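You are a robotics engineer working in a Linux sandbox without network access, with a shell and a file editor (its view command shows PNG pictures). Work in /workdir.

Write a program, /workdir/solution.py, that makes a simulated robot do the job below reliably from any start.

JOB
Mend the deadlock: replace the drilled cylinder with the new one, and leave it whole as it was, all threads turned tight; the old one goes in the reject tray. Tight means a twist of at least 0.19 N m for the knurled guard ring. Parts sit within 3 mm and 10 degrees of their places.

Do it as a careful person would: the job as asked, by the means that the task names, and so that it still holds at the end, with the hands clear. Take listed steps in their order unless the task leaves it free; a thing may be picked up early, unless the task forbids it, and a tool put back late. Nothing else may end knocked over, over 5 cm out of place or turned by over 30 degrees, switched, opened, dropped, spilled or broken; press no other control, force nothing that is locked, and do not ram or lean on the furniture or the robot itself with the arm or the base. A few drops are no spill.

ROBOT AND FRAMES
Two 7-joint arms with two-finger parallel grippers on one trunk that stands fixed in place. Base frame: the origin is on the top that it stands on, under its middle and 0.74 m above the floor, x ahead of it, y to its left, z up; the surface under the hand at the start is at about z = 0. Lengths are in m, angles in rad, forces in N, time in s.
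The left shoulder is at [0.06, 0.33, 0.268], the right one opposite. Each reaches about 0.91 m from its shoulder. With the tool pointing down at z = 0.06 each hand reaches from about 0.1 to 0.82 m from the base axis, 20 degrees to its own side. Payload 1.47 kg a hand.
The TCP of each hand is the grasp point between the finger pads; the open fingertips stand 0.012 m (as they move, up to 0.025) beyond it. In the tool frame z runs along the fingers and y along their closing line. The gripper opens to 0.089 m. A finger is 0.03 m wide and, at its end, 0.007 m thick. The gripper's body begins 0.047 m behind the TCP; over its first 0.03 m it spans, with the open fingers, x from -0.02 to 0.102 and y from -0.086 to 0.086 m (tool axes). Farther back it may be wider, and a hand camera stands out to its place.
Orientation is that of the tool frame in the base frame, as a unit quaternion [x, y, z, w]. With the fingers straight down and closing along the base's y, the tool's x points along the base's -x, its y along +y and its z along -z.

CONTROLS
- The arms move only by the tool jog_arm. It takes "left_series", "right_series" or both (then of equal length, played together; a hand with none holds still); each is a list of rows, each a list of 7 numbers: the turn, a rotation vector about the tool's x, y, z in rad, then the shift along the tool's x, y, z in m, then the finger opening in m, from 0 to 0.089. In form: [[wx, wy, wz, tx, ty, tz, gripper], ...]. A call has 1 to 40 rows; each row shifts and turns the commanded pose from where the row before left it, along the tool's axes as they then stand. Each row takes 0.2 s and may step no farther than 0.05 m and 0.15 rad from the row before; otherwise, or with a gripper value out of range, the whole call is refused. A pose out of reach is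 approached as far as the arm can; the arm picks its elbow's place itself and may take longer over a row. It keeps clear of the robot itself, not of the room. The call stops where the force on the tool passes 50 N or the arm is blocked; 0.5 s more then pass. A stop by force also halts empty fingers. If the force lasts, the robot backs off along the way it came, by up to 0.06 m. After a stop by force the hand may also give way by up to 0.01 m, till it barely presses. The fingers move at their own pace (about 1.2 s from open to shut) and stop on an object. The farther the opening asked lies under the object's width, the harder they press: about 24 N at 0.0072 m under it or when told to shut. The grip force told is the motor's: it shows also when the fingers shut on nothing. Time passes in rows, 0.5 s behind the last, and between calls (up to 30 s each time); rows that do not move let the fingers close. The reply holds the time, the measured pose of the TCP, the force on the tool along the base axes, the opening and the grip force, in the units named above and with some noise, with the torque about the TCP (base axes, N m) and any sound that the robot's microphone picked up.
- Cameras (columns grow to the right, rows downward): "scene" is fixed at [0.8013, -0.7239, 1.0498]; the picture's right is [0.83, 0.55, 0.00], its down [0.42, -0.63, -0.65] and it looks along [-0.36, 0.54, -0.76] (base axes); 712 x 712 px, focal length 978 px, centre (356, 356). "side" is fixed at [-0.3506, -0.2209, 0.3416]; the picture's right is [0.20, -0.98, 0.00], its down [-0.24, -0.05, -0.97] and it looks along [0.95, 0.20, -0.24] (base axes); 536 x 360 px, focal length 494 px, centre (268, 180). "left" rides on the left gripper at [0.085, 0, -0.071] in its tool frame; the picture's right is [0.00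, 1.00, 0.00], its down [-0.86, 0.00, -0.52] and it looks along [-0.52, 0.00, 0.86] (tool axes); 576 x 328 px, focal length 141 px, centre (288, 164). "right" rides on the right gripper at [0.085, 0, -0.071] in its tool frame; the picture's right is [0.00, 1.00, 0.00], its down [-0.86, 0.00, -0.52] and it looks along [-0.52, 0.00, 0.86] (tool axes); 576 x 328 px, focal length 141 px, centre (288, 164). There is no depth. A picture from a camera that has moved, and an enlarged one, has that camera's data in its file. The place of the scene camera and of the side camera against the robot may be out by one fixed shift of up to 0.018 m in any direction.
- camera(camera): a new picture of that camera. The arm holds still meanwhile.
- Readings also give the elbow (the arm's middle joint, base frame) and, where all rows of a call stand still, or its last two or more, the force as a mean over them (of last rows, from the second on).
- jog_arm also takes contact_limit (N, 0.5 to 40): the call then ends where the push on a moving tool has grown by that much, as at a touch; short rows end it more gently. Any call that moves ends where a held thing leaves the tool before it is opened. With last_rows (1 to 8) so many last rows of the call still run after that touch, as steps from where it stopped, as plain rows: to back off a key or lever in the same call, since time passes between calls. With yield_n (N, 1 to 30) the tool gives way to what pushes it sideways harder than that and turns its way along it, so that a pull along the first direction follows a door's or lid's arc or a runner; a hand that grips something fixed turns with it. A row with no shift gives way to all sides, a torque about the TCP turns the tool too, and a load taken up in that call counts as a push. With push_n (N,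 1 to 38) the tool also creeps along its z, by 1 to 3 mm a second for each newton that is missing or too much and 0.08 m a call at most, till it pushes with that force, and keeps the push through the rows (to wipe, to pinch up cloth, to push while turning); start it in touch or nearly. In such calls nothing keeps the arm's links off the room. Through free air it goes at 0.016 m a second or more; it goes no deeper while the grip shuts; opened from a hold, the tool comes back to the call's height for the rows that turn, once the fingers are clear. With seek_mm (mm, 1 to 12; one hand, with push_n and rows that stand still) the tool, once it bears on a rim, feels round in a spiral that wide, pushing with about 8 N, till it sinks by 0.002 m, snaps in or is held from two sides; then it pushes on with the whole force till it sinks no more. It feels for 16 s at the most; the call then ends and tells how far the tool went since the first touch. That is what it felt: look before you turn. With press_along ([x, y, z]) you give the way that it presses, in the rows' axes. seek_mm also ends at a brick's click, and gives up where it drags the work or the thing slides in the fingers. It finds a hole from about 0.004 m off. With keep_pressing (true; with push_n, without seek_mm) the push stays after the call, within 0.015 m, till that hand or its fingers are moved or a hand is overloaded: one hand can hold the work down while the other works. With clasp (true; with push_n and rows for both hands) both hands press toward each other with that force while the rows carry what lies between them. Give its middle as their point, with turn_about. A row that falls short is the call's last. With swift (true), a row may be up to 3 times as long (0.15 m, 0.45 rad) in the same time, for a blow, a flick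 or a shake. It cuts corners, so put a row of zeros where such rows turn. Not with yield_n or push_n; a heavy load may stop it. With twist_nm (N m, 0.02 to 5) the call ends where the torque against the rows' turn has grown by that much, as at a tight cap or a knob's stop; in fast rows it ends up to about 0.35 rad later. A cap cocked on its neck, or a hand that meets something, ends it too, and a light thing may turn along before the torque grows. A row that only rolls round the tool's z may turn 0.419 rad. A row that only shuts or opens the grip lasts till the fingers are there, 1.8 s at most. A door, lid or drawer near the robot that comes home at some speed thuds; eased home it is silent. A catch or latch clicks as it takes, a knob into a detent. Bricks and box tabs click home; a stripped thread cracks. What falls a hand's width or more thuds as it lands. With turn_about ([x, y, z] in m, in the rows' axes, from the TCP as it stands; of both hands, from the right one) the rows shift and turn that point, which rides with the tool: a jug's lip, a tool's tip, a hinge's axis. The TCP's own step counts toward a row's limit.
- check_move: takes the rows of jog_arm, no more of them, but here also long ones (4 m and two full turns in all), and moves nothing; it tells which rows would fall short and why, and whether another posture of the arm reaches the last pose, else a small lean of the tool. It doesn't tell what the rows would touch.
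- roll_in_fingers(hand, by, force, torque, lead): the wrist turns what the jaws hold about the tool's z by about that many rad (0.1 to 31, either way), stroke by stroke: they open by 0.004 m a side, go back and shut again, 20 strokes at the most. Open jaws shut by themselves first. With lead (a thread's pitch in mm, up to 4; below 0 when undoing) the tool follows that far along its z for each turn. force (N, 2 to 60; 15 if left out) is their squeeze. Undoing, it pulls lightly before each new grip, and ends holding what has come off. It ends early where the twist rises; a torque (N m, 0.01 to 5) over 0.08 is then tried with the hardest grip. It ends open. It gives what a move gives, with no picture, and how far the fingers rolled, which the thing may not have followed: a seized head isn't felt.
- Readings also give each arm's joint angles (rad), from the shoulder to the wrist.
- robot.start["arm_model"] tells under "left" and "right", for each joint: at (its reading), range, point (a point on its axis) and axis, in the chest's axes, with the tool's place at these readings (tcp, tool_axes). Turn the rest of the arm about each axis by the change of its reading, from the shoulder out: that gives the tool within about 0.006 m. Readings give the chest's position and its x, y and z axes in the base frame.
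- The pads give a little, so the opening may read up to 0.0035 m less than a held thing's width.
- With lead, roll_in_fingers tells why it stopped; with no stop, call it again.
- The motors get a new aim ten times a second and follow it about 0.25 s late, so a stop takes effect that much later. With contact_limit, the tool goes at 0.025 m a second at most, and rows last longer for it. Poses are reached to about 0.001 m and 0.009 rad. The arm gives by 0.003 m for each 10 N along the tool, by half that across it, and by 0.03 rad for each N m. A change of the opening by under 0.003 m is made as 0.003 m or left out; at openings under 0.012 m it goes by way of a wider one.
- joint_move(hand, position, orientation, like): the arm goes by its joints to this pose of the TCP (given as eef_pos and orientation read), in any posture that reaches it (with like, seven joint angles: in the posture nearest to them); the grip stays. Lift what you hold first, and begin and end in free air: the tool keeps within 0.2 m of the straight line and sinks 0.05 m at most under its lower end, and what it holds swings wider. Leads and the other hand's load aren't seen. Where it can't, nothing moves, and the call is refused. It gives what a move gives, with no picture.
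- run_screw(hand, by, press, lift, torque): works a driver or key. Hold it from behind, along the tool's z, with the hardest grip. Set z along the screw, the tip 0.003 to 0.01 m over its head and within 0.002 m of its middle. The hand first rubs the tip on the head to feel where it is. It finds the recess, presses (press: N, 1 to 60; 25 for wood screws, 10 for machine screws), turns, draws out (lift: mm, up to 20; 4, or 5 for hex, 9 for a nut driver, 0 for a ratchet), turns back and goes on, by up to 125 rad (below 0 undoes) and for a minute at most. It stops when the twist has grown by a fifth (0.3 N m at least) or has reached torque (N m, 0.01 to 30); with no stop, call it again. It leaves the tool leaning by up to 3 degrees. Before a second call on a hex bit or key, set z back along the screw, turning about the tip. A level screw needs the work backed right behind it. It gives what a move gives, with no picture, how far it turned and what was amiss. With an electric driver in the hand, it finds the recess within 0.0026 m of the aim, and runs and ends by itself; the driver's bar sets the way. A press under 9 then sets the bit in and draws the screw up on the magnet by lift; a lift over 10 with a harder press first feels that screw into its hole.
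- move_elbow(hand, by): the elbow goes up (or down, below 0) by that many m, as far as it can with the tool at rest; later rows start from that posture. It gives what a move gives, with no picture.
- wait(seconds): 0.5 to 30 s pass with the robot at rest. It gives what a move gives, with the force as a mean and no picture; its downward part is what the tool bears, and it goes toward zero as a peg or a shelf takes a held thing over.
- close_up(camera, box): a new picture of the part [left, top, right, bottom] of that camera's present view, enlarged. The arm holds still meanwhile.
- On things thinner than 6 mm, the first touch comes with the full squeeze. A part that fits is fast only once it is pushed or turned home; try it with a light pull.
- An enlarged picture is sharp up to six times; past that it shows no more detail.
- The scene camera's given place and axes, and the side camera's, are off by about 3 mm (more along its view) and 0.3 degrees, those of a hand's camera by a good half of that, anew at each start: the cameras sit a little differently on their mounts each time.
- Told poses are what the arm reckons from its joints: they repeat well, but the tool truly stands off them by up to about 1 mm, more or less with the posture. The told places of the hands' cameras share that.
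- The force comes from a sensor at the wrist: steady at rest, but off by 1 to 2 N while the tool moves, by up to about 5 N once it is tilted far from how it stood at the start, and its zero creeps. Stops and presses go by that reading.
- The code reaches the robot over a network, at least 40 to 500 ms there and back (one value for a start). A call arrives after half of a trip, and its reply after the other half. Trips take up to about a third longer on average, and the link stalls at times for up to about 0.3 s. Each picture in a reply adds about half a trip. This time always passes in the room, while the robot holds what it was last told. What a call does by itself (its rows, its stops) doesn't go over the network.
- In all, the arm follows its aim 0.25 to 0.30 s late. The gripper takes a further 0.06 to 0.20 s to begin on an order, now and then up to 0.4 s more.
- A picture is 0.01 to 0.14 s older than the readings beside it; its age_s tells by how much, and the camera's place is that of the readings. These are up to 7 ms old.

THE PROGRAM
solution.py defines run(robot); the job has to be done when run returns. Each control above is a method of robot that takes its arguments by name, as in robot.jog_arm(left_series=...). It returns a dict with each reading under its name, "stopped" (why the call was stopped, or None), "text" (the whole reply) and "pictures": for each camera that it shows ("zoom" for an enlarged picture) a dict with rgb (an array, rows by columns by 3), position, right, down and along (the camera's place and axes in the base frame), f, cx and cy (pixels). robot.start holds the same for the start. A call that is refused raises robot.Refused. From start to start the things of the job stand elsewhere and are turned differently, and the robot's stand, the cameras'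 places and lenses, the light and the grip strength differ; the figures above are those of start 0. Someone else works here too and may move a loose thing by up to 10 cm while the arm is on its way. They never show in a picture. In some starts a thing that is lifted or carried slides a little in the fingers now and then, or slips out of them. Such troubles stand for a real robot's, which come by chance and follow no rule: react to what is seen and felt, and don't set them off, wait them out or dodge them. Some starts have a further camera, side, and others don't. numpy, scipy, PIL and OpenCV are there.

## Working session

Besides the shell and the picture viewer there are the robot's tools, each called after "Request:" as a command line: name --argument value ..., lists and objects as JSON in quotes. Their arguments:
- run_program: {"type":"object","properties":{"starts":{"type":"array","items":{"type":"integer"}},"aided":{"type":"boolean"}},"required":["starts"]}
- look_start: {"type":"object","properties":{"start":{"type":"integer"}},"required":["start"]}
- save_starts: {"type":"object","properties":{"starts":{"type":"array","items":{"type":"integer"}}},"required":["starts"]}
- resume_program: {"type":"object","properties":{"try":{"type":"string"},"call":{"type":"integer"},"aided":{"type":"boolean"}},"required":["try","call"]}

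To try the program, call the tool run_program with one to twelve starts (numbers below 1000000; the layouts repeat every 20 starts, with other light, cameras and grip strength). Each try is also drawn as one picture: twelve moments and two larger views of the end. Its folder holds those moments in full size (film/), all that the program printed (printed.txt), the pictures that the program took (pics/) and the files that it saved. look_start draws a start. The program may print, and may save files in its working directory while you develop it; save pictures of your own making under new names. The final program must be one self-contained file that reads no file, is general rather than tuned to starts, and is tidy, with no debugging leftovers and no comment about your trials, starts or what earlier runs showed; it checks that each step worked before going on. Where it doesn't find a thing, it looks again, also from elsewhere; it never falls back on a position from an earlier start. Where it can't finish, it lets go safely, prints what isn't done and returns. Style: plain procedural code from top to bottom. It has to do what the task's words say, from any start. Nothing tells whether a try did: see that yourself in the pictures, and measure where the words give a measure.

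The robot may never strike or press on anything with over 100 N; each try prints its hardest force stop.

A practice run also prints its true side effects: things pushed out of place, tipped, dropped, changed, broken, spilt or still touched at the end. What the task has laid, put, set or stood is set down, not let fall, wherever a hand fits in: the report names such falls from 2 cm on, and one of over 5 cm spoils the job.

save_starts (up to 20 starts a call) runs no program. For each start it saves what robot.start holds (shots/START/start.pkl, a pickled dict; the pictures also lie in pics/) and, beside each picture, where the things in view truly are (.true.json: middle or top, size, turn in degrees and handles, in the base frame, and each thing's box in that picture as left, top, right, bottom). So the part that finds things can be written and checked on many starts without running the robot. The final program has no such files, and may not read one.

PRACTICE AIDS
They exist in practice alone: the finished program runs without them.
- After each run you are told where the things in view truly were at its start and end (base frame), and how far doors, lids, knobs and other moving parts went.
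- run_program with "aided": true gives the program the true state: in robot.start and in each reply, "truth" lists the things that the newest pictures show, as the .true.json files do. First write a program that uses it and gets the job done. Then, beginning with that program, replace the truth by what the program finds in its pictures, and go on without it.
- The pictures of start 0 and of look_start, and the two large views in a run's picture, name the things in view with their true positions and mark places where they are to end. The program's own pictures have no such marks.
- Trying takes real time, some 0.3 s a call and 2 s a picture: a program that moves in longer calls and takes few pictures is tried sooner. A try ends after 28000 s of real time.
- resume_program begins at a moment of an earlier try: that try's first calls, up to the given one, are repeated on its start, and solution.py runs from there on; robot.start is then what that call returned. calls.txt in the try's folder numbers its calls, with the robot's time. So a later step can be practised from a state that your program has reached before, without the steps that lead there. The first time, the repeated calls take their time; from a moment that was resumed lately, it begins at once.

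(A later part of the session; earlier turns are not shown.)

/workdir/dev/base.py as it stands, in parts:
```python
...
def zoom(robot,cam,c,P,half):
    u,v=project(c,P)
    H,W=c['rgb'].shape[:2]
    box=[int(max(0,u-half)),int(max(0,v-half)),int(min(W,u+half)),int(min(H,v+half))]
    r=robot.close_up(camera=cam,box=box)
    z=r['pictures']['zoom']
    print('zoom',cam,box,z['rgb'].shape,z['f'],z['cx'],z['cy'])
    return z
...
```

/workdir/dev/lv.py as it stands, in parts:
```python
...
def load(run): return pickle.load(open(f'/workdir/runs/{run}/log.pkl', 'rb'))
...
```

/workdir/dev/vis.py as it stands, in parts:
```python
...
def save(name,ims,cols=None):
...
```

```bash
cd /workdir; sed -n 420,820p solution.py
```

```text
        pitch = np.arccos(centre[..., 2:] / span) + at_wrist + ELBOW_CRANK
        forearm = np.sin(pitch) * unit(bearing(centre)) + np.cos(pitch) * UP
    wrists = wrap(yaws - heading(points))
    last = np.arctan2((offset * axes[..., 1]).sum(-1), (offset * axes[..., 0]).sum(-1))
    return span[..., 0], np.arccos((forearm * along).sum(-1)), wrists + wrap(last - wrists)


def hand_shape(points, axes, gap, tips):
    """The hand in each of these poses as balls, with their radii: fingers, body, camera and wrist."""
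    pairs = [(0.008, gap / 2 + 0.004, tips - 0.007, 0.007), (-0.008, gap / 2 + 0.004, tips - 0.007, 0.007),
             (0, gap / 2 + 0.008, -0.008, 0.016), (0, gap / 2 + 0.022, -0.038, 0.018), (0, 0.06, -0.072, 0.026)]
    body = [(0.085, 0, -0.071, 0.028), (-0.03, 0, -0.092, 0.028), (0, 0, -0.1, 0.04)]
    wrist = [(0, 0, z, 0.06) for z in (-0.19, -0.25, -0.31)]
    balls = np.array(pairs + [(x, -y, z, r) for x, y, z, r in pairs] + body + wrist)
    return points[:, None] + balls[:, :3] @ axes.transpose(0, 2, 1), balls[:, 3]


def gripping(part):
    return reading('gripper_force') > 5 and -0.006 < reading('grip_width') - 2 * part.radius < 0.005


def jog(rows, **options):
    """Plays rows of turn and shift; returns why they were stopped, if they were."""
    rows = [[float(value) for value in row] + [S.gap] for row in rows]
    for k in range(0, len(rows), 40):
        S.reply = S.robot.jog_arm(**{S.hand + '_series': rows[k:k + 40]}, **options)
        if S.held and not gripping(S.held):
            part = S.held
            let_go_of(part)
            raise Setback(f'the {part.name} slipped out of the fingers')
        if S.reply['stopped']:
            return S.reply['stopped']
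    return None


def follow(stations, step=0.045, **options):
    """Goes through poses of the tool. Only a move that feels for contact may end short of the last one."""
    point, axes = tool()
    rows = []
    for goal, goal_axes in stations:
        turn = Rotation.from_matrix(axes.T @ goal_axes).as_rotvec()
        count = int(max(np.linalg.norm(goal - point) / step, np.linalg.norm(turn) / 0.148)) + 1
        for _ in range(count):
            rows.append(np.r_[turn, axes.T @ (goal - point)] / count)
            axes = axes @ Rotation.from_rotvec(turn / count).as_matrix()
        point = goal
    stopped = jog(rows, **options)
    if not (stopped and options) and (stopped or np.linalg.norm(tool()[0] - point) > 0.006):
        S.balked.append((point, axes))
        raise Setback(f'the arm fell short ({stopped or "out of reach"})')
    return stopped


def rise(height, **options):
    point, wrist, lean = posture()
    if height > point[2] + 0.001:
        return follow([(at(point, height), facing(heading(point) + wrist, lean))], 0.02, **options)
    return None


def lower(point, axes, force):
    return follow([(point, axes)], 0.005, contact_limit=force)


def carrying_height(point, axes):
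    """The least height of the tool at this place that keeps its load clear of everything under it."""
    offset, axis = axes @ S.hold[:3], axes @ S.hold[3:]
    tops = [thing.top + 0.016 - max(beside(thing, point + offset) - 0.04, 0) for thing in low_obstacles(S.held)]
    return max(tops + [0.046]) + extent(S.held, axis[2]) - offset[2] + 0.1 * max(abs(axes[2, 0]) - 0.35, 0)


def travel(goal, wrist, lean=0.0):
    """Swings the arm about its shoulder to a place, turning the hand only while it is upright.

    A load rides just over what is under it, and the hand rises where it would touch the leaflet.
    """
    if reading('elbow')[2] < 0.4:
        S.reply = S.robot.move_elbow(hand=S.hand, by=0.15)
    point, first_wrist, first_lean = posture()
    first = np.array([heading(point), reach(point), point[2], first_wrist, first_lean])
    last = np.array([first[0] + wrap(heading(goal) - first[0]), reach(goal), goal[2], wrist, lean])
    corners = [first, last]
    if max(abs(first_lean), abs(lean)) > 0.08 and abs(wrist - first_wrist) > 0.15:
        corners[1:1] = [np.r_[end[0], max(end[1], NEAREST), end[2:4], 0] for end in corners]
    path = []
    for start, end in zip(corners, corners[1:]):
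        change = end - start
        length = np.linalg.norm([change[0] * (start[1] + end[1]) / 2, change[1], 0 if S.held else change[2]])
        angle = max(abs(change[3]), np.hypot(change[0] + change[3], change[4]))
        count = int(max(length / (0.022 if S.held else 0.036), angle / 0.14)) + 1
        path.extend(np.linspace(start, end, count + 1)[1:])
    swings, radii, heights, turns, tilts = np.array(path).T
    places, axes = SHOULDERS[S.hand] + radii[:, None] * unit(swings), facing(swings + turns, tilts)
    places[:, 2] = list(map(carrying_height, places, axes)) if S.held else heights
    for _ in range(0 if S.leaflet is None else 25):
        middles, sizes = hand_shape(places, axes, S.gap, 0.04)
        places[:, 2] += 0.01 * maximum_filter1d((room(leaflet_block(), middles) - sizes).min(1) < 0.012, 3)
    follow(zip(places, axes))


def roll(angle, rate, sink=0.0, **options):
    """Turns the tool about its own axis, anticlockwise from above, by so much a row."""
    count = int(abs(angle) / rate) + 1
    return jog([[0, 0, -angle / count, 0, 0, sink / count]] * count, **options)


def fingers(gap):
    S.gap = gap
    jog([[0] * 6])


def make_room(point):
    """Swings the idle arm aside if its hand is near this place, and no farther along the bench than it must."""
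    working, S.hand = S.hand, other_hand()
    try:
        here, wrist, _ = posture()
        if apart(here, point) < 0.245:
            swings = np.arange(0, 1.2, 0.02)
            outward = np.sign(SHOULDERS[S.hand][1])
            arc = SHOULDERS[S.hand] + max(reach(here), 0.5) * unit(heading(here) + swings * outward)
            crowding = np.maximum(0.27 - apart(arc, point), 0) + np.maximum(0.27 - apart(arc, S.lock), 0)
            straying = np.maximum(apart(arc, S.lock) - max(apart(here, S.lock), 0.36), 0)
            aside = at(arc[np.argmin(crowding + 3 * straying + 0.001 * swings)], 0.36)
            if np.linalg.norm(aside - here) > 0.015:
                S.gap = 0.089
                rise(0.34)
                travel(aside, wrist)
    finally:
        S.hand = working


# ---------------------------------------------------------------- choosing how the hand stands

def awkwardness(part, points, yaws, leans):
    """A cost for each way to hold a part: nearness to obstacles, the limits of the arm, leaning and turning."""
    axes = facing(yaws, leans)
    middles, sizes = hand_shape(points, axes, part.gap, part.tips)
    over_bench = middles[..., 2] + 0.015 * (sizes < 0.017)
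    gaps = np.stack([room(thing, middles) for thing in low_obstacles(part) + tall_obstacles()] + [over_bench]) - sizes
    cost = (np.maximum(1 - gaps / 0.015, 0) ** 2).sum((0, 2)) + BLOCKED * (gaps.min((0, 2)) < 0)
    for place, tried in S.balked:
        cost += BLOCKED * (apart(place, points) < 0.025) * (np.abs((axes * tried).sum(1)).min(1) > np.cos(0.3))
    wrists = wrap(yaws - heading(points))
    beyond = np.abs(wrists) > WRIST_RANGE
    for lift, share in ((0, 1), (0.09, 1), (0.09, 0.65), (0.09, 0.3)):
        span, bend, last = arm_shape(points + lift * UP, yaws, share * leans)
        beyond |= (bend < 0.25) | (np.abs(last) > 2.85) | (share == 1) & ((span < 0.138) | (span > 0.625))
    return cost + BEYOND * beyond + 3 * np.abs(leans) + 0.1 * np.abs(wrists - posture()[1])


def combinations(*choices):
    picks = np.indices([len(choice) for choice in choices]).reshape(len(choices), -1)
    return [np.asarray(choice)[pick] for choice, pick in zip(choices, picks)]


def plan_grip(part, pose, goal):
    """Place, yaw and lean of the tool for a grip that lets a part go on to its goal, and how awkward that grip is."""
    middle, axis = pose[:3], pose[3:]
    upright, seated = abs(axis[2]) > 0.99, on_lock(pose)
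    yaws = heading(middle) + np.arange(-23, 24) / 10 if upright else bearing(axis) + np.array([0, np.pi])
    leans, offsets = ([0.0], [0.0]) if seated else (np.arange(-6, 10) / 10, [0, -0.005, 0.005])
    yaws, leans, offsets = combinations(yaws, leans, offsets)
    over_floor = middle[2] - (BOSS_TOP if apart(middle, S.lock) < 0.01 else floor_under(middle))
    tips_clear = part.tips + (0.0025 + 0.015 * np.abs(np.sin(leans)) - over_floor) / np.cos(leans)
    depths = np.maximum(part.depth if upright else 0.012, tips_clear)
    points = middle - depths[:, None] * facing(yaws, leans)[..., 2] + offsets[:, None] * unit(yaws)
    hindrance = awkwardness(part, points, yaws, leans)
    cost = hindrance + 3 * (offsets != 0)
    if goal == 'lock':
        righted = leans + np.clip(np.arctan2(unit(yaws) @ axis, axis[2]), -np.pi / 2, np.pi / 2)
        cost += 12 * np.maximum(np.abs(righted - np.clip(righted, *LEAN_RANGE)) - 0.1, 0)
        if axis[2] > 0.99:
            final_yaws = yaws + bearing(S.lock[3:]) - S.turn[part.name] if part.name in S.turn else heading(S.lock)
            cost += 10 * ((np.abs(wrap(final_yaws - heading(S.lock))) > WRIST_RANGE - 0.1) | (leans != 0))
    best = np.argmin(cost)
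    return points[best], yaws[best], leans[best], hindrance[best]


def held_tilt():
    """The lean of the tool at which the held part is upright."""
    return np.arctan2(S.hold[3], -S.hold[5])


def plan_release(part, goal):
    """Place, yaw and lean of the tool for setting the held part down in the tray or on a clear piece of bench."""
    tilt = held_tilt()
    if goal == 'tray':
        places, leans = disc(S.tray, 0.021, 0.01), np.arange(-12, 19) / 20
    else:
        places, leans = disc(S.lock, 0.27, 0.025), np.unique(np.clip(tilt + np.arange(-2, 3) * np.pi / 2, *LEAN_RANGE))
        free = np.min([beside(thing, places) for thing in low_obstacles(part) + tall_obstacles() + [tray_block()]], 0)
        idle = np.array(S.reply[other_hand() + '_eef_pos'])
        free = np.min([free, reach(places) - 0.18, apart(places, idle) - 0.15], 0)
        places = places[free >= min(0.07, np.sort(free)[-10])]
    places, wrists, leans = combinations(places, np.arange(-11, 12) / 5, leans)
    yaws, tilts = heading(places) + wrists, wrap(tilt - leans)
    middles = places + (floor_under(places) + extent(part, np.cos(tilts)))[:, None] * UP
    points = middles - facing(yaws, leans) @ S.hold[:3]
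    cost = awkwardness(part, points, yaws, leans)
    if goal == 'tray':
        cost += 5 * apart(places, S.tray)
    else:
        quarters = np.round(tilts / (np.pi / 2))
        rocking = np.abs(tilts - quarters * np.pi / 2)
        cost += 8 * apart(places, S.lock) + 10 * np.maximum(np.abs(reach(places) - 0.42) - 0.1, 0)
        cost += 12 * np.maximum(local(S.leaflet, places)[:, 1] + 0.08, 0)
        cost += 30 * rocking ** 2 + 50 * (rocking > 0.4) + 15 * np.abs(quarters)
        lying = np.abs(quarters) == 1
        next_leans = np.where(quarters[lying] > 0, LEAN_RANGE[0], LEAN_RANGE[1])
        if lying.any():
            cost[lying] += np.minimum(awkwardness(part, points[lying] + 0.01 * UP, yaws[lying], next_leans), 12)
    best = np.argmin(cost)
    return points[best], yaws[best], leans[best]


# ---------------------------------------------------------------- looking

def hand_view(picture):
    view = make_view(picture)
    view.position = view.position + tool()[1] @ S.camera_error
    return view


def wide_view():
    return hand_view(S.robot.camera(camera=S.hand)['pictures'][S.hand])


def close_view(middle, radius):
    """An enlarged picture of what lies within a radius of a point."""
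    point, axes = tool()
    start = S.robot.start
    camera, size = camera_of(start['pictures'][S.hand]), start['pictures'][S.hand]['rgb'].shape[1::-1]
    moved = axes @ Rotation.from_quat(start[S.hand + '_orientation']).as_matrix().T
    camera.position = point + moved @ (camera.position - start[S.hand + '_eef_pos'])
    camera.right, camera.down, camera.along = moved @ camera.right, moved @ camera.down, moved @ camera.along
    half = max(camera.f * radius / np.linalg.norm(middle[:3] - camera.position), 27)
    pixel = np.clip(project(camera, middle[:3]), 27, np.array(size) - 27)
    box = np.r_[np.maximum(pixel - half, 0), np.minimum(pixel + half, size)]
    return hand_view(S.robot.close_up(camera=S.hand, box=[int(value) for value in box])['pictures']['zoom'])


def look_around(middle, radius):
    """Three views of a region from a clear place above it, a third of a turn apart."""
    stands = disc(at(middle, 0), 0.3, 0.01)
    crowded = np.abs(reach(stands) - 0.41) > (0.205 if apart(middle, S.lock) < 0.01 else 0.17)
    if S.leaflet is not None:
        crowded |= np.min([beside(thing, stands) for thing in tall_obstacles()], 0) < 0.07
    stand = at(stands[np.argmin(apart(stands, middle) + crowded)], max(HOVER, 0.095 + 0.62 * radius))
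    make_room(stand)
    S.gap = 0.089
    rise(min(stand[2], 0.31))
    views = []
    for wrist in np.array([2.1, 0, -2.1]) * (1 if posture()[1] > 0 else -1):
        travel(stand, wrist)
        views.append(wide_view() if radius > 0.25 else close_view(middle, radius + 0.015))
    return views


def find_lock():
    """Finds the case from afar, takes the nearer arm over it and measures it from there; returns those views."""
    views = [make_view(picture) for picture in S.robot.start['pictures'].values()]
    every_way = unit(np.arange(0, 2 * np.pi, 0.1))
    for _ in range(4):
        places = red_patches(views)
        if places:
            guesses = poses_of(disc(places[0], 0.07, 0.008), every_way)
            fits = [fit(CASE, guesses, [view], turning(0.08), 0.008, 0.002, 2) for view in views]
            S.lock = max(fits, key=lambda found: found[1])[0]
            S.hand = min(SHOULDERS, key=lambda hand: apart(S.lock, SHOULDERS[hand]))
        else:
            S.hand = other_hand()
            S.lock = np.r_[at(tool()[0], 0), unit(0.0)]
        rise(0.31)
        close = look_around(S.lock, 0.33)
        S.lock, score = fit(CASE, poses_of(disc(S.lock, 0.05, 0.006), every_way), close, turning(0.08), 0.006, 0.0015)
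        if score > 0.4:
            return close
        views = close + [make_view(S.robot.camera(camera='scene')['pictures']['scene'])]
    raise Unfinished('the lock was not found')


def find_leaflet(views):
    """The leaflet stands behind the lock; if it is not made out, that whole side is kept clear."""
    behind = np.cross(UP, S.lock[3:])
    directions = unit(bearing(S.lock[3:]) + np.arange(-0.6, 0.61, 0.06))
    guesses = poses_of(disc(S.lock[:3] + 0.17 * behind, 0.2, 0.012), directions)
    pose, score = fit(LEAFLET, guesses, views, turning(0.2), 0.012, 0.002)
    S.leaflet = pose if score > 0.25 else np.r_[S.lock[:3] + 0.1 * behind, S.lock[3:]]


def spot_tray(views, middle, radius):
    places = disc(at(middle, 0), radius, 0.007)
    places = places[yellowness(views, places + TRAY_FLOOR * UP) > S.bench_tint + 0.15]
    pose, score = fit(TRAY, poses_of(places, unit(np.arange(0, np.pi, 0.1))), views, turning(0.06), 0.007, 0.0015)
    if score > 0.3:
        S.tray = pose
    return score > 0.3


def find_tray():
    """Looks for the tray from above its last place, then ever farther about the lock."""
    for middle, radius in ((S.lock if S.tray is None else S.tray, 0.24), (S.lock, 0.4)):
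        if spot_tray(look_around(middle, radius), middle, radius):
            return
    raise Unfinished('the reject tray was not found')


def calibrate():
    """Views of the guard ring from three sides give the lock's axis and the true place of the camera on the hand."""
    equations, places = [], []
    for wrist in np.array([2.1, 0, -2.1]) * np.sign(posture()[1]):
        travel(at(S.lock, HOVER - 0.005), wrist)
        view = close_view(at(S.lock, 0.068), 0.036)
        guesses = poses_of(disc(at(S.lock, RING.seat), 0.01, 0.0015), UP)
        pose, score = fit(RING, guesses, [view], standing(view), 0.0015, 0.0002)
        if score > 0.4:
            equations.append(np.hstack([np.eye(3)[:, :2], -tool()[1]]))
            places.append(pose[:3] - RING.seat * UP)
    if len(places) < 2:
        raise Unfinished('the guard ring was not made out on the lock')
    solution = np.linalg.lstsq(np.vstack(equations), np.hstack(places), rcond=None)[0]
    S.lock[:2], S.camera_error = solution[:2], S.camera_error + solution[2:]


def brassiness(part, pose, views):
    """How much yellower than the bench a part looks just inside its outline."""
    edges = [outline(part, pose[None], view.position)[0][0] for view in views]
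    tints = [yellowness([view], 0.75 * edge + 0.25 * edge.mean(0)) for view, edge in zip(views, edges)]
    return np.percentile(tints, 70) - S.bench_tint


def right_colour(part, pose, views):
    """Away from the lock, the two cylinders are told apart by the brass of the new one."""
    return part in (RING, COLLAR) or on_lock(pose) or (brassiness(part, pose, views) > 0.13) == (part is NEW)


def keyway_turn(view, top):
    """How the new cylinder with its top at this point is turned; None if it shows no keyway."""
    guesses = poses_of(top, unit(np.arange(0, 2 * np.pi, 0.08)))
    pose, score = fit(KEY_FACE, guesses, [view], turning(0.007), 0.0005, 0.0002, 2)
    return bearing(pose[3:]) if score > 0.3 else None


def keyway_end(pose, views):
    """The pose of the new cylinder with its axis toward the end that bears the dark keyway."""
    if abs(pose[5]) > 0.9:
        upward = pose[3:] * np.sign(pose[5])
        return np.r_[pose[:3], -upward if keyway_turn(views[-1], pose[:3] + NEW.half * upward) is None else upward]
    across = normal(np.cross(pose[3:], UP))
    spread = disc(np.zeros(3), 0.011, 0.0004) @ np.array([across, np.cross(pose[3:], across), pose[3:]])
    marks = []
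    for axis in (pose[3:], -pose[3:]):
        view = max(views, key=lambda one: normal(one.position - pose[:3]) @ axis)
        shades = sample(view.colour, project(view, pose[:3] + NEW.half * axis + spread))[:, 0]
        marks.append(np.median(shades) - np.percentile(shades, 1.5))
    return np.r_[pose[:3], pose[3:] * (1 if marks[0] > marks[1] else -1)]


def resting_poses(part, places, fallen):
    """The ways in which a part can stand at these places; if it has fallen, it may also lie, or rest on another."""
    floors = places * [1, 1, 0] + floor_under(places)[:, None] * UP
    for other in loose_others(part) if fallen else []:
        floors = np.vstack([floors, places[apart(places, other) < 0.025] * [1, 1, 0] + 2 * other[2] * UP])
    poses = [poses_of(floors + part.half * UP, UP)]
    if fallen:
        poses.append(poses_of(floors + part.radius * UP, unit(np.arange(16 if part is RING else 8) * np.pi / 8)))
    if fallen and part is RING:
        poses.append(poses_of(floors + part.half * UP, -UP))
    if len(places) and apart(places, S.lock).min() < 0.01:
        poses.append(poses_of([at(S.lock, part.seat + lift) for lift in np.arange(0, 0.027, 0.002)], UP))
    return np.vstack(poses)


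def spot_part(part, views, middle, radius, wrong):
    """The likeliest pose of a part in these views, leaving out places that were tried in vain."""
    places = disc(at(middle, 0), radius, 0.004)
    for pose in wrong + S.vacant:
        places = places[apart(places, pose) > 0.015]
    ruled_out = tall_obstacles() + ([] if part.name in S.where else [block(S.tray, radius=0.115)])
    places = places[np.min([beside(thing, places) for thing in ruled_out], 0) > -0.02]
    if part is NEW:
        places = places[yellowness(views, places + (floor_under(places) + 0.017)[:, None] * UP) > S.bench_tint + 0.08]
    guesses = resting_poses(part, places, part.name in S.where)
    for other in [] if wrong else loose_others(part):
        guesses = guesses[np.linalg.norm(guesses[:, :3] - other[:3], axis=1) > 0.018]
    return fit(part, guesses, views, tumbling, 0.004, 0.0008, 10, plausibility)


def glance(part, goal):
    """One close look from where the grip would begin; True if the part stands upright about where it was expected."""
    guess = S.where[part.name]
    point, yaw, lean, hindrance = plan_grip(part, guess, goal)
    if hindrance > BEYOND:
        return study(part)
    make_room(point)
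    S.gap = 0.089
    travel(at(point, max(HOVER, point[2] + 0.03)), wrap(yaw - heading(point)), lean)
    view = close_view(guess, 0.05)
    guesses = resting_poses(part, disc(guess, 0.025, 0.002), False)
    pose, score = fit(part, guesses, [view], standing(view), 0.002, 0.0003)
    if score < 0.43 or not right_colour(part, pose, [view]):
```

```bash
cd /workdir; sed -n 820,1200p solution.py
```

```text
    if score < 0.43 or not right_colour(part, pose, [view]):
        return False
    if not on_lock(pose):
        error = floor_under(pose) + part.half - pose[2]
        if abs(error) > 0.005:
            return False
        pose[:3] += (pose[:3] - view.position) * error / (pose[2] - view.position[2])
    if part is NEW:
        turn = keyway_turn(view, pose[:3] + NEW.half * UP)
        if turn is None:
            return False
        S.turn[NEW.name] = turn
    S.where[part.name] = pose
    return True


def study(part, least=0.35):
    """Three close looks, for a part that may have fallen over; True if it is about where it was expected."""
    guess = S.where[part.name]
    views = look_around(guess, 0.04)
    guesses = np.vstack([guess, resting_poses(part, disc(guess, 0.018, 0.003), True)])
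    pose, score = fit(part, guesses, views, tumbling, 0.003, 0.0004, 6, plausibility)
    doubtful = any(apart(pose, other) < 0.02 for other in loose_others(part))
    if score < (0.45 if doubtful else least) or not right_colour(part, pose, views):
        return False
    if part is NEW:
        pose = keyway_end(pose, views)
        turn = keyway_turn(views[-1], pose[:3] + NEW.half * pose[3:])
        S.turn[NEW.name] = turn or 0.0
    elif part is not RING and pose[5] < 0:
        pose[3:] *= -1
    S.where[part.name] = pose
    return True


def locate(part, goal):
    """Measures where a part is; if it has gone, searches ever farther, and at last for a fainter outline."""
    last, wrong = S.where.get(part.name, S.lock), []
    if part.name in S.where and not any(apart(last, pose) < 0.005 for pose in S.vacant):
        if glance(part, goal) if last[5] > 0.98 else study(part):
            return
    for middle, radius, least in ((last, 0.14, 0.35), (last, 0.24, 0.35), (S.lock, 0.36, 0.35), (last, 0.16, 0.29)):
        views = look_around(middle, radius)
        wrong = wrong if least > 0.3 else []
        for _ in range(2):
            pose, score = spot_part(part, views, middle, radius, wrong)
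            if score < 0.25:
                break
            S.where[part.name] = pose
            if (abs(pose[5]) > 0.9 and glance(part, goal)) or study(part, least):
                return
            wrong.append(pose)
    raise Unfinished(f'the {part.name} was not found')


def check_hold(part):
    """Measures how the part sits in the fingers, where it may have slid; returns by how much that was news."""
    point, axes = tool()
    middle, axis = point + axes @ S.hold[:3], axes @ S.hold[3:]
    view = close_view(middle + 0.4 * part.half * axis, part.radius + 0.014)
    slides = [middle + 0.0015 * (x * axes[:, 0] + z * axes[:, 2]) for x in range(-5, 6) for z in range(-3, 9)]
    across = np.cross(axes[:, 1], axis)
    shifting = [shift(axes[:, 0]), shift(axes[:, 1]), shift(2 * normal(middle - view.position))]
    pose, score = fit(part, poses_of(slides, axis), [view], lambda _: shifting, 0.0015, 0.0002)
    tilts = normal(axis + np.outer(np.arange(-4, 5) * 0.08, across))
    tilting = shifting + [np.r_[-40 * part.half * across, 40 * across]]
    tilted, tilted_score = fit(part, poses_of(slides, tilts), [view], lambda _: tilting, 0.0015, 0.0002)
    if tilted_score > score + 0.06:
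        pose, score = tilted, tilted_score
    if score < 0.35:
        return 0.0
    news = np.linalg.norm(pose[:3] - middle) + part.half * np.linalg.norm(pose[3:] - axis)
    S.hold = np.r_[axes.T @ (pose[:3] - point), axes.T @ pose[3:]]
    turn = keyway_turn(view, pose[:3] + NEW.half * pose[3:]) if part is NEW and pose[5] > 0.98 else None
    if turn is not None:
        news += part.radius * abs(wrap(turn - bearing(axes[:, 1]) - S.hold_turn))
        S.hold_turn = turn - bearing(axes[:, 1])
    return news


# ---------------------------------------------------------------- handling the parts

def take_hold_of(part, pose):
    point, axes = tool()
    S.held, S.hold = part, np.r_[axes.T @ (pose[:3] - point), axes.T @ pose[3:]] * [1, 0, 1, 1, 0, 1]
    S.hold_turn, S.vacant = S.turn.get(part.name, 0.0) - bearing(axes[:, 1]), []


def let_go_of(part):
    """Notes where a part that has left the fingers is to be expected."""
    point, axes = tool()
    middle, axis = point + axes @ S.hold[:3], axes @ S.hold[3:]
    axis = UP * np.sign(axis[2]) if abs(axis[2]) > 0.7 else normal(axis * [1, 1, 0])
    height = part.seat if apart(middle, S.lock) < 0.004 else floor_under(middle) + extent(part, axis[2])
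    S.held, S.where[part.name] = None, np.r_[at(middle, height), axis]
    if part.name in S.turn:
        S.turn[part.name] = S.hold_turn + bearing(axes[:, 1])


def release(part):
    let_go_of(part)
    fingers(part.gap)
    rise(HOVER)


def grip_ring(wrist):
    """Takes a fresh grip on the guard ring, centred on the lock, with the wrist wound to this angle."""
    if reading('gripper_force') > 5:
        fingers(0.072)
    S.gap = 0.072
    roll(wrist - posture()[1], 0.4)
    if lower(at(S.lock, 0.073), facing(heading(S.lock) + wrist, 0.0), 8):
        raise Setback('the fingers met something on their way round the guard ring')
    fingers(2 * RING.radius - 0.015)
    if not gripping(RING):
        raise Setback('the fingers did not find the guard ring')


def unscrew():
    """Undoes the guard ring stroke by stroke, till a light pull lifts it."""
    for _ in range(10):
        grip_ring(-WRIST_RANGE)
        roll(2 * WRIST_RANGE, 0.2)
        point = tool()[0]
        if not rise(point[2] + 0.006, contact_limit=8) and gripping(RING):
            return take_hold_of(RING, np.r_[tool()[0] - RING.depth * UP, UP])
    raise Unfinished('the guard ring does not come off')


def tighten():
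    """Turns the guard ring on in small steps till it bears well over the twist asked; returns the most it bore."""
    grip_ring(WRIST_RANGE)
    twists = [0.0, 0.0]
    for _ in range(45):
        roll(-0.03, 0.04)
        twists = sorted(twists + [reading('wrist_torque')[2]])
        if twists[-3] > 1.6 * TIGHT or twists[-1] > 2.4 * TIGHT:
            break
    return twists[-1]


def screw_down():
    """Runs the guard ring down its thread stroke by stroke and tightens it; returns the twist that it bore."""
    for _ in range(10):
        grip_ring(WRIST_RANGE)
        if roll(-2 * WRIST_RANGE, 0.14, 0.0016, twist_nm=0.14):
            twist = tighten()
            if twist > 1.5 * TIGHT:
                fingers(0.072)
                rise(HOVER)
                return twist
    raise Setback('the guard ring does not take its thread')


def grip(part, goal):
    """Grips a part by its round sides; one that lies hemmed in is pinched as a plain lump, any way that fits."""
    pose = S.where[part.name]
    point, yaw, lean, hindrance = plan_grip(part, pose, goal)
    if hindrance > BLOCKED and abs(pose[5]) <= 0.99:
        span = np.hypot(part.radius, part.half)
        part = SimpleNamespace(name=part.name, radius=span, half=extent(part, pose[5]), depth=0.0, tips=0.025,
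                               gap=2 * span + 0.014)
        pose = np.r_[pose[:3], UP]
        point, yaw, lean, hindrance = plan_grip(part, pose, 'bench')
    if hindrance > BEYOND and not on_lock(pose):
        raise Unfinished(f'the {part.name} is out of reach')
    S.gap = part.gap
    travel(at(point, max(HOVER, point[2] + 0.03)), wrap(yaw - heading(point)), lean)
    if lower(point, facing(yaw, lean), 6) and tool()[0][2] > point[2] + 0.004:
        S.balked.append((point, facing(yaw, lean)))
        if sum(apart(place, pose) < 0.035 for place, _ in S.balked) > 3 and not on_lock(pose):
            S.vacant.append(pose)
        raise Setback(f'the fingers met something on their way to the {part.name}')
    fingers(2 * part.radius - 0.015 if part in PARTS else 0.0)
    if part not in PARTS:
        part.radius = np.clip(reading('grip_width') / 2, 0.0075, part.radius)
    if not gripping(part):
        if reading('grip_width') < 2 * part.radius - 0.012 and not on_lock(pose):
            S.vacant.append(pose)
        raise Setback(f'the fingers did not find the {part.name}')
    take_hold_of(part, pose)


def pick(part, goal):
    seated = on_lock(S.where[part.name])
    if seated and part is RING:
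        unscrew()
    else:
        grip(part, goal)
    if rise(carrying_height(*tool()), **({'contact_limit': 20} if seated else {})):
        release(S.held)
        raise Setback(f'the {part.name} is stuck')


def set_down(part, goal):
    """Lowers the held part till it touches the floor of the tray, or a clear piece of bench, and lets go.

    An early touch means that the place is taken, unless it comes as early at the next: then the part hangs low.
    """
    for _ in range(3):
        point, yaw, lean = plan_release(part, goal)
        travel(point, wrap(yaw - heading(point)), lean)
        if goal != 'tray':
            break
        before = S.tray
        if not spot_tray([wide_view()], S.tray, 0.14):
            set_down(part, 'bench')
            find_tray()
            raise Setback('the reject tray was not where it had been')
        if apart(S.tray, before) < 0.01:
            break
    if part in PARTS:
        check_hold(part)
    axes = facing(yaw, lean)
    offset, axis = axes @ S.hold[:3], axes @ S.hold[3:]
    point[2] = floor_under(point + offset) + extent(part, axis[2]) - offset[2]
    for force in (3, 6):
        lower(point - 0.005 * UP, axes, force)
        early = tool()[0][2] - point[2]
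        if early < (0.003 if force == 3 else 0.011) or S.taken and abs(early - S.taken[-1][2]) < 0.004:
            return release(part)
    S.taken.append(at(point + offset, early))
    raise Setback(f'something lay under the {part.name}')


def line_up(part, twist):
    """Carries the held part over the lock; returns the tool's pose that seats it, or None if this grip will not do."""
    news = np.inf
    for looks in range(4):
        if part.name in S.turn:
            yaw = bearing(S.lock[3:]) + twist - S.hold_turn + np.pi / 2
        else:
            yaw = heading(S.lock) + posture()[1]
        axes = facing(yaw, held_tilt())
        point = at(S.lock, part.seat) - axes @ S.hold[:3]
        if abs(held_tilt()) > 0.07 or abs(wrap(yaw - heading(point))) > WRIST_RANGE + 0.2:
            return None
        if news > 0.0015 and looks < 3:
            travel(point, wrap(yaw - heading(point)), held_tilt())
            news = check_hold(part)
    return point, axes


def insert(part):
    """Lowers the held part onto the lock, feeling for the way in; failing that, sets it down for a new grip."""
    for twist in (0.0, 0.08, -0.08):
        seated = line_up(part, twist)
        if seated is None:
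            break
        point, axes = seated
        low_enough = point[2] + (0.007 if part is RING else 0.0035)
        follow([(at(point, carrying_height(point, axes) - 0.008), axes)], 0.005)
        lower(point - 0.003 * UP, axes, 5)
        if tool()[0][2] > low_enough:
            jog([[0] * 6] * 10, push_n=10, seek_mm=3)
        if tool()[0][2] <= low_enough:
            return release(part)
        print(f'the {part.name} did not go on')
        rise(carrying_height(*tool()))
    set_down(part, 'bench')


def arrived(part, goal):
    pose = S.where[part.name]
    if goal == 'lock':
        keyed = part is not NEW or abs(wrap(S.turn[NEW.name] - bearing(S.lock[3:]))) < np.radians(9)
        return on_lock(pose) and keyed and pose[2] < part.seat + (0.012 if part is RING else 0.004)
    if goal == 'tray' and pose[2] < 0.032 and not spot_tray([wide_view()], S.tray, 0.14):
        find_tray()
    return pose[2] < 0.032 and (beside(tray_block(), pose[:3]) < 0) == (goal == 'tray')


def recover(setback):
    """Gets the hand clear after a setback; what it holds, it keeps."""
    print(f'{setback}; trying again')
    try:
        if not S.held:
            fingers(min(max(reading('grip_width') + 0.016, S.gap), 0.089))
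        rise(carrying_height(*tool()) if S.held else HOVER + 0.01)
    except Setback:
        point, axes = tool()
        with contextlib.suppress(Setback):
            jog([np.r_[0, 0, 0, 0.02 * normal(SHOULDERS[S.hand] + [0.4, 0, 0.25] - point) @ axes]] * 3)


def bring(part, goal):
    """Takes a part to the 'bench', the 'tray' or the 'lock', till a look shows it there."""
    for _ in range(20):
        try:
            if not S.held:
                locate(part, goal)
                if arrived(part, goal):
                    return
                pick(part, goal)
            if goal == 'lock' and S.held is part:
                insert(part)
            else:
                set_down(S.held, 'tray' if goal == 'tray' else 'bench')
        except Setback as setback:
            recover(setback)
    raise Unfinished(f'the {part.name} could not be brought to the {goal}')


# ---------------------------------------------------------------- the job

def survey():
    """Finds the lock and what stands round it, and makes sure of the new cylinder before anything is undone."""
    views = find_lock()
    S.bench_tint = np.median(yellowness(views, disc(S.lock, 0.25, 0.01)))
    find_leaflet(views)
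    if not spot_tray(views, S.lock, 0.36):
        find_tray()
    make_room(S.tray)
    pose, score = spot_part(NEW, views, S.lock, 0.36, [])
    if score > 0.25:
        S.where[NEW.name] = pose
    calibrate()
    for part in (RING, COLLAR, OLD):
        S.where[part.name] = np.r_[at(S.lock, part.seat), UP]
    S.turn[COLLAR.name] = bearing(S.lock[3:])
    locate(NEW, 'bench')


def fit_guard_ring():
    for _ in range(3):
        bring(RING, 'lock')
        try:
            twist = screw_down()
            locate(RING, 'lock')
            if on_lock(S.where[RING.name]) and S.where[RING.name][2] < RING.seat + 0.0018:
                print(f'the guard ring is home and bore {twist:.2f} N m')
                return
        except Setback as setback:
            recover(setback)
        bring(RING, 'bench')
    raise Unfinished('the guard ring does not go home')


def clear_off():
    """Sets down whatever is still held and lifts the open hand away."""
    for attempt in range(4):
        try:
            if S.held and attempt < 2:
                set_down(S.held, 'bench')
            elif S.held:
                point, axes = tool()
                jog([np.r_[0, 0, 0, -0.005 * axes[2]]] * int(point[2] / 0.005), contact_limit=5)
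                let_go_of(S.held)
            fingers(min(reading('grip_width') + 0.02, 0.089))
            rise(0.22)
            return
        except (Setback, Unfinished) as trouble:
            recover(trouble)


def run(robot):
    vars(S).update(robot=robot, reply=robot.start, hand='left', gap=0.089, held=None, camera_error=np.zeros(3),
                   lock=None, tray=None, leaflet=None, where={}, turn={}, taken=[], vacant=[], balked=[])
    undone = ['find the parts', 'take the guard ring off', 'take the collar off', 'put the old cylinder in the tray',
              'put the new cylinder in', 'put the collar back', 'screw the guard ring tight']
    try:
        survey()
        undone.pop(0)
        for part, goal in ((RING, 'bench'), (COLLAR, 'bench'), (OLD, 'tray'), (NEW, 'lock'), (COLLAR, 'lock')):
            bring(part, goal)
            undone.pop(0)
        fit_guard_ring()
        print('the deadlock is mended')
    except (Setback, Unfinished, robot.Refused) as trouble:
        print(f'{trouble}; not done: ' + ', '.join(undone))
    clear_off()
```

View /workdir/runs/017_start42/film.png

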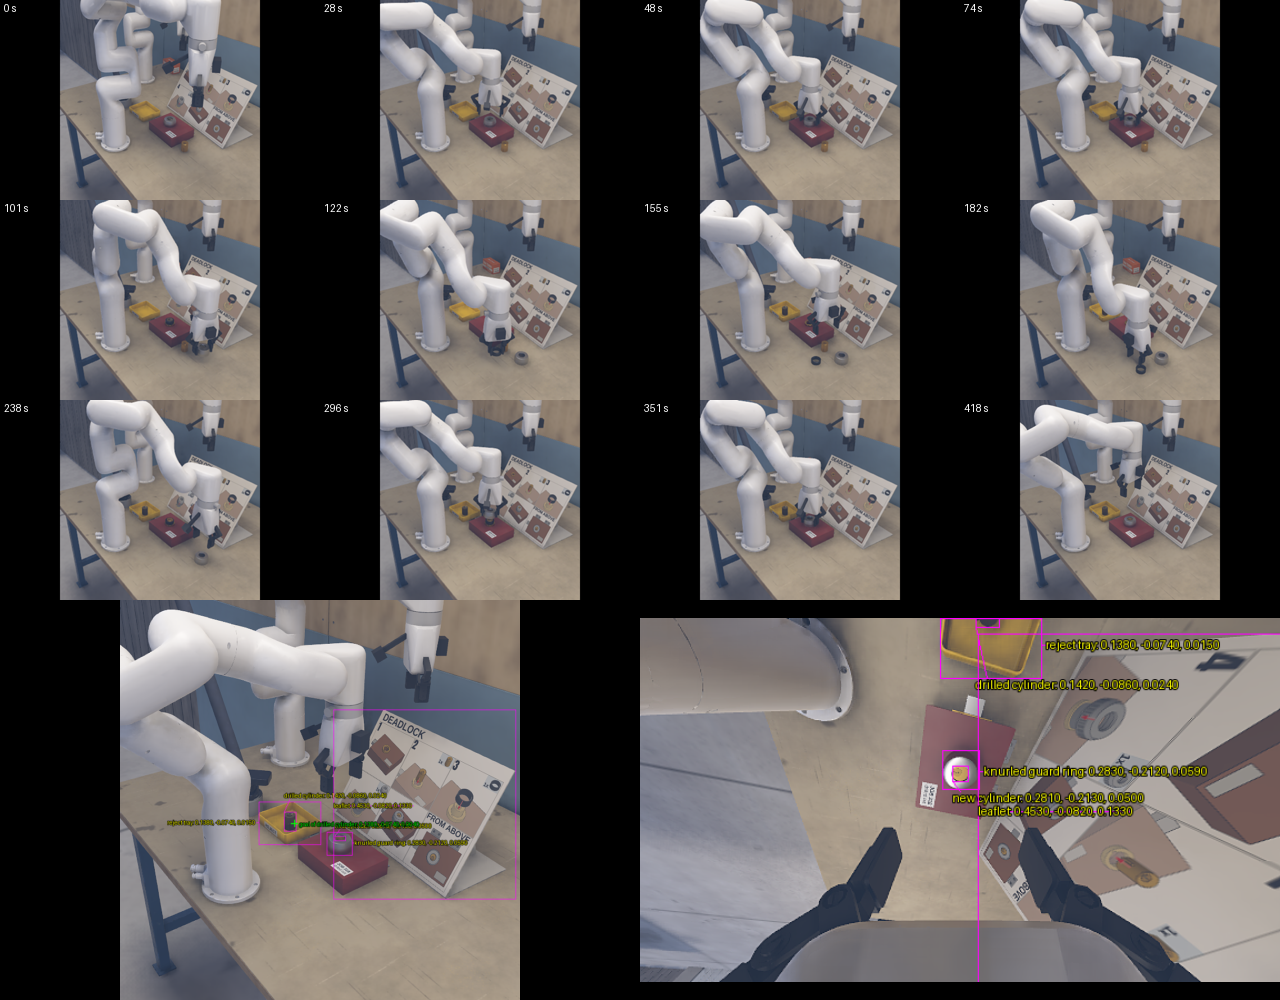

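```bash
cd /workdir; wc -l runs/017_start42/calls.txt; cut -c1-220 runs/017_start42/calls.txt | sed -n '95,260p'; ls runs/017_start42/pics | grep -v json | tail -30; ls runs/017_start42/film
```

```text
217 runs/017_start42/calls.txt
95 173.4 s close_up
96 176.0 s jog_arm
97 176.1 s close_up
98 178.2 s jog_arm
99 182.3 s jog_arm
100 183.6 s jog_arm
101 185.3 s jog_arm
102 186.8 s jog_arm
103 186.9 s close_up
104 188.8 s jog_arm
105 191.2 s jog_arm
106 191.4 s close_up
107 195.2 s jog_arm
108 195.2 s close_up
109 199.1 s jog_arm
110 199.2 s close_up
111 210.7 s jog_arm
112 210.8 s close_up
113 212.9 s jog_arm
114 217.2 s jog_arm
115 218.7 s jog_arm
116 219.9 s jog_arm
117 223.5 s jog_arm
118 223.6 s close_up
119 225.4 s jog_arm
120 227.5 s jog_arm
121 228.8 s jog_arm
122 229.9 s jog_arm
123 231.3 s jog_arm
124 231.4 s close_up
125 235.0 s jog_arm
126 235.1 s close_up
127 238.0 s jog_arm
128 242.3 s jog_arm
129 243.8 s jog_arm
130 245.0 s jog_arm
131 247.9 s jog_arm
132 248.0 s close_up
133 249.6 s jog_arm
134 251.5 s jog_arm
135 260.7 s jog_arm
136 261.8 s jog_arm
137 262.6 s jog_arm
138 262.7 s close_up
139 266.3 s jog_arm
140 266.4 s close_up
141 269.9 s jog_arm
142 271.2 s jog_arm
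143 272.9 s jog_arm
144 274.2 s jog_arm
145 274.3 s close_up
146 276.3 s jog_arm
147 280.6 s jog_arm
148 282.1 s jog_arm
149 283.3 s jog_arm
150 286.0 s jog_arm
151 286.1 s close_up
152 287.8 s jog_arm
153 289.7 s jog_arm
154 294.1 s jog_arm
155 295.1 s jog_arm
156 296.0 s jog_arm
157 296.1 s close_up
158 299.7 s jog_arm
159 299.9 s close_up
160 303.5 s jog_arm
161 304.7 s jog_arm
162 306.4 s jog_arm
163 307.6 s jog_arm
164 307.7 s close_up
165 309.8 s jog_arm
166 314.1 s jog_arm
167 315.5 s jog_arm
168 316.8 s jog_arm
169 319.3 s jog_arm
170 319.4 s close_up
171 321.1 s jog_arm
172 323.2 s jog_arm
173 329.6 s jog_arm
174 332.1 s jog_arm
175 333.3 s jog_arm
176 334.8 s jog_arm
177 334.9 s close_up
178 338.3 s jog_arm
179 340.8 s jog_arm
180 342.3 s jog_arm
181 350.7 s jog_arm
182 352.4 s jog_arm
183 355.8 s jog_arm
184 356.6 s jog_arm
185 358.1 s jog_arm
186 365.9 s jog_arm
187 367.1 s jog_arm
188 370.4 s jog_arm
189 371.3 s jog_arm
190 372.7 s jog_arm
191 380.8 s jog_arm
192 382.0 s jog_arm
193 385.3 s jog_arm
194 386.2 s jog_arm
195 387.6 s jog_arm
196 395.0 s jog_arm
197 396.2 s jog_arm
198 399.1 s jog_arm
199 400.0 s jog_arm
200 401.5 s jog_arm
201 402.3 s jog_arm
202 403.2 s jog_arm
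203 404.1 s jog_arm
204 404.9 s jog_arm
205 405.8 s jog_arm
206 406.6 s jog_arm
207 407.5 s jog_arm
208 408.4 s jog_arm
209 409.3 s jog_arm
210 410.1 s jog_arm
211 411.0 s jog_arm
212 412.3 s jog_arm
213 413.6 s jog_arm
214 415.0 s jog_arm
215 415.1 s close_up
216 416.4 s jog_arm
217 418.2 s jog_arm
079_zoom.png
085_zoom.png
087_zoom.png
094_right.png
095_zoom.png
101_zoom.png
102_right.png
105_zoom.png
112_zoom.png
119_zoom.png
121_zoom.png
128_zoom.png
131_zoom.png
134_zoom.png
136_zoom.png
139_zoom.png
146_zoom.png
152_zoom.png
154_zoom.png
161_zoom.png
168_zoom.png
171_zoom.png
176_zoom.png
183_zoom.png
190_zoom.png
192_zoom.png
197_zoom.png
204_zoom.png
212_zoom.png
253_zoom.png
00_0s.png
01_28s.png
02_48s.png
03_74s.png
04_101s.png
05_122s.png
06_155s.png
07_182s.png
08_238s.png
09_296s.png
10_351s.png
11_418s.png
```

```bash
cd /workdir; python3 - <<'E'
from PIL import Image, ImageDraw
import glob,os
fs=[f for f in sorted(glob.glob('runs/017_start42/pics/*zoom.png')) if int(os.path.basename(f)[:3])>=119]
print(len(fs))
W=260
im=Image.new('RGB',(W*5,W*((len(fs)+4)//5)))
for i,f in enumerate(fs):
    p=Image.open(f).convert('RGB'); p.thumbnail((W,W))
    d=ImageDraw.Draw(p); d.text((3,3),os.path.basename(f)[:3],fill=(255,255,0))
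    im.paste(p,(W*(i%5),W*(i//5)))
im.save('/tmp/m42.png')
E
```

```text
21
```

View /tmp/m42.png

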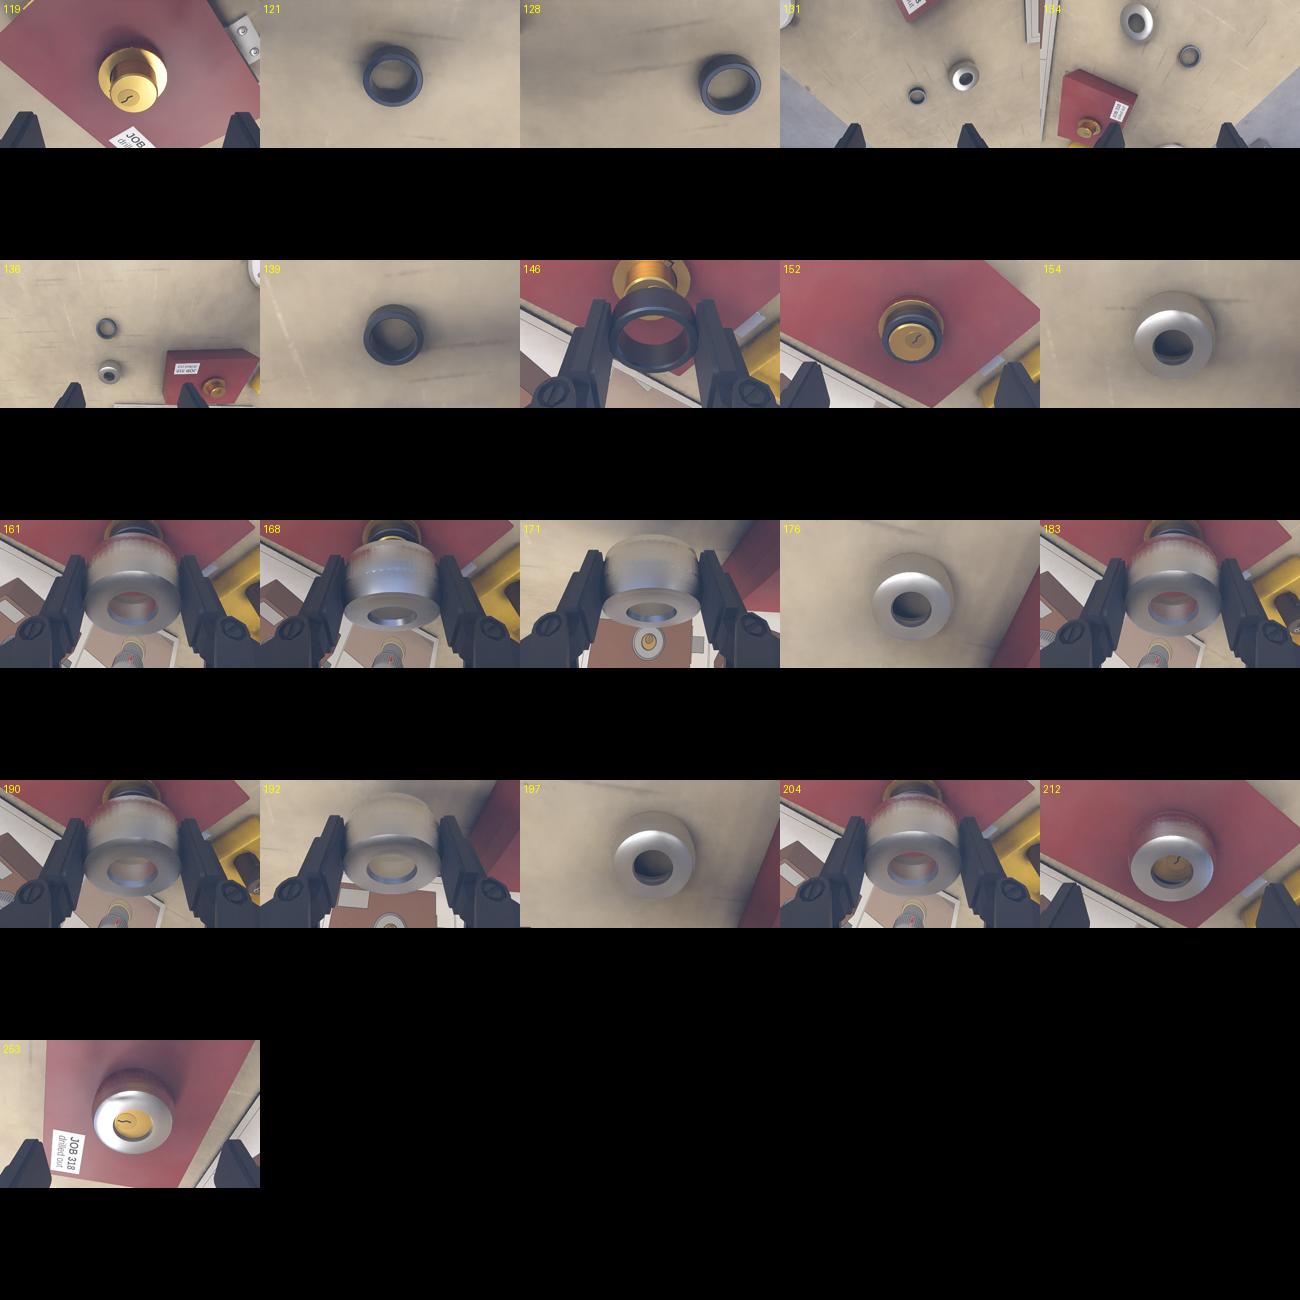

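```bash
cd /workdir; ls shots | head -30 | tr '\n' ' '; echo; python3 - <<'E'
import json,glob
for s in (2,0,1,3):
    for f in sorted(glob.glob(f'shots/{s}/**/*.true.json',recursive=True))[:4]:
        d=json.load(open(f))
        L=d if isinstance(d,list) else d.get('things',d)
        out=[]
        for t in (L if isinstance(L,list) else L.values()):
            if isinstance(t,dict) and any(k in str(t.get('name')) for k in ('ring','drilled','collar')):
                out.append((t.get('name'),t.get('middle') or t.get('top'),t.get('size')))
        print(s,f.split('/')[-1],out)
E
grep -h "bore" runs/*/printed.txt | grep -o "bore [0-9.]*" | awk '{print $2}' | sort -n | tr '\n' ' '; echo; ls dev
```

```text
0 1 10 11 12 13 14 15 16 17 18 19 2 20 21 22 23 24 25 26 27 28 29 3 30 31 32 33 34 35 
2 000_left.true.json [('knurled guard ring', None, [0.057, 0.057, 0.029]), ('drilled cylinder', None, [0.029, 0.032, 0.04])]
2 000_right.true.json [('knurled guard ring', None, [0.057, 0.057, 0.029]), ('drilled cylinder', None, [0.029, 0.032, 0.04])]
2 000_scene.true.json [('knurled guard ring', None, [0.057, 0.057, 0.029]), ('drilled cylinder', None, [0.029, 0.032, 0.04])]
2 000_side.true.json [('knurled guard ring', None, [0.057, 0.057, 0.029]), ('drilled cylinder', None, [0.029, 0.032, 0.04])]
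0 000_left.true.json [('knurled guard ring', None, [0.057, 0.057, 0.029]), ('drilled cylinder', None, [0.029, 0.032, 0.04])]
0 000_right.true.json [('knurled guard ring', None, [0.057, 0.057, 0.029]), ('drilled cylinder', None, [0.029, 0.032, 0.04])]
0 000_scene.true.json [('knurled guard ring', None, [0.057, 0.057, 0.029]), ('drilled cylinder', None, [0.029, 0.032, 0.04])]
0 000_side.true.json [('knurled guard ring', None, [0.057, 0.057, 0.029]), ('drilled cylinder', None, [0.029, 0.032, 0.04])]
1 000_left.true.json [('knurled guard ring', None, [0.057, 0.057, 0.029]), ('drilled cylinder', None, [0.029, 0.032, 0.04])]
1 000_right.true.json [('knurled guard ring', None, [0.057, 0.057, 0.029]), ('drilled cylinder', None, [0.029, 0.032, 0.04])]
1 000_scene.true.json [('knurled guard ring', None, [0.057, 0.057, 0.029]), ('drilled cylinder', None, [0.029, 0.032, 0.04])]
1 000_side.true.json [('knurled guard ring', None, [0.057, 0.057, 0.029]), ('drilled cylinder', None, [0.029, 0.032, 0.04])]
3 000_left.true.json [('knurled guard ring', None, [0.057, 0.057, 0.029]), ('drilled cylinder', None, [0.029, 0.032, 0.04])]
3 000_right.true.json [('knurled guard ring', None, [0.057, 0.057, 0.029]), ('drilled cylinder', None, [0.029, 0.032, 0.04])]
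3 000_scene.true.json [('knurled guard ring', None, [0.057, 0.057, 0.029]), ('drilled cylinder', None, [0.029, 0.032, 0.04])]
3 000_side.true.json [('knurled guard ring', None, [0.057, 0.057, 0.029]), ('drilled cylinder', None, [0.029, 0.032, 0.04])]
 0.34 0.34 0.35 0.35 0.35 0.36 0.36 0.45 0.48 0.49 0.51 0.53 0.58 0.69 0.70 0.71 0.75 0.78 0.80 0.81 0.82 0.86 0.89 
aided.py
alib.py
base.py
brief.sh
kin.py
logv.py
lv.py
mont.py
pr.py
see.py
t1.py
t2.py
t3.py
t4.py
t5.py
t6.py
t7.py
vis.py
x_drop.py
x_kin.py
x_slip.py
```

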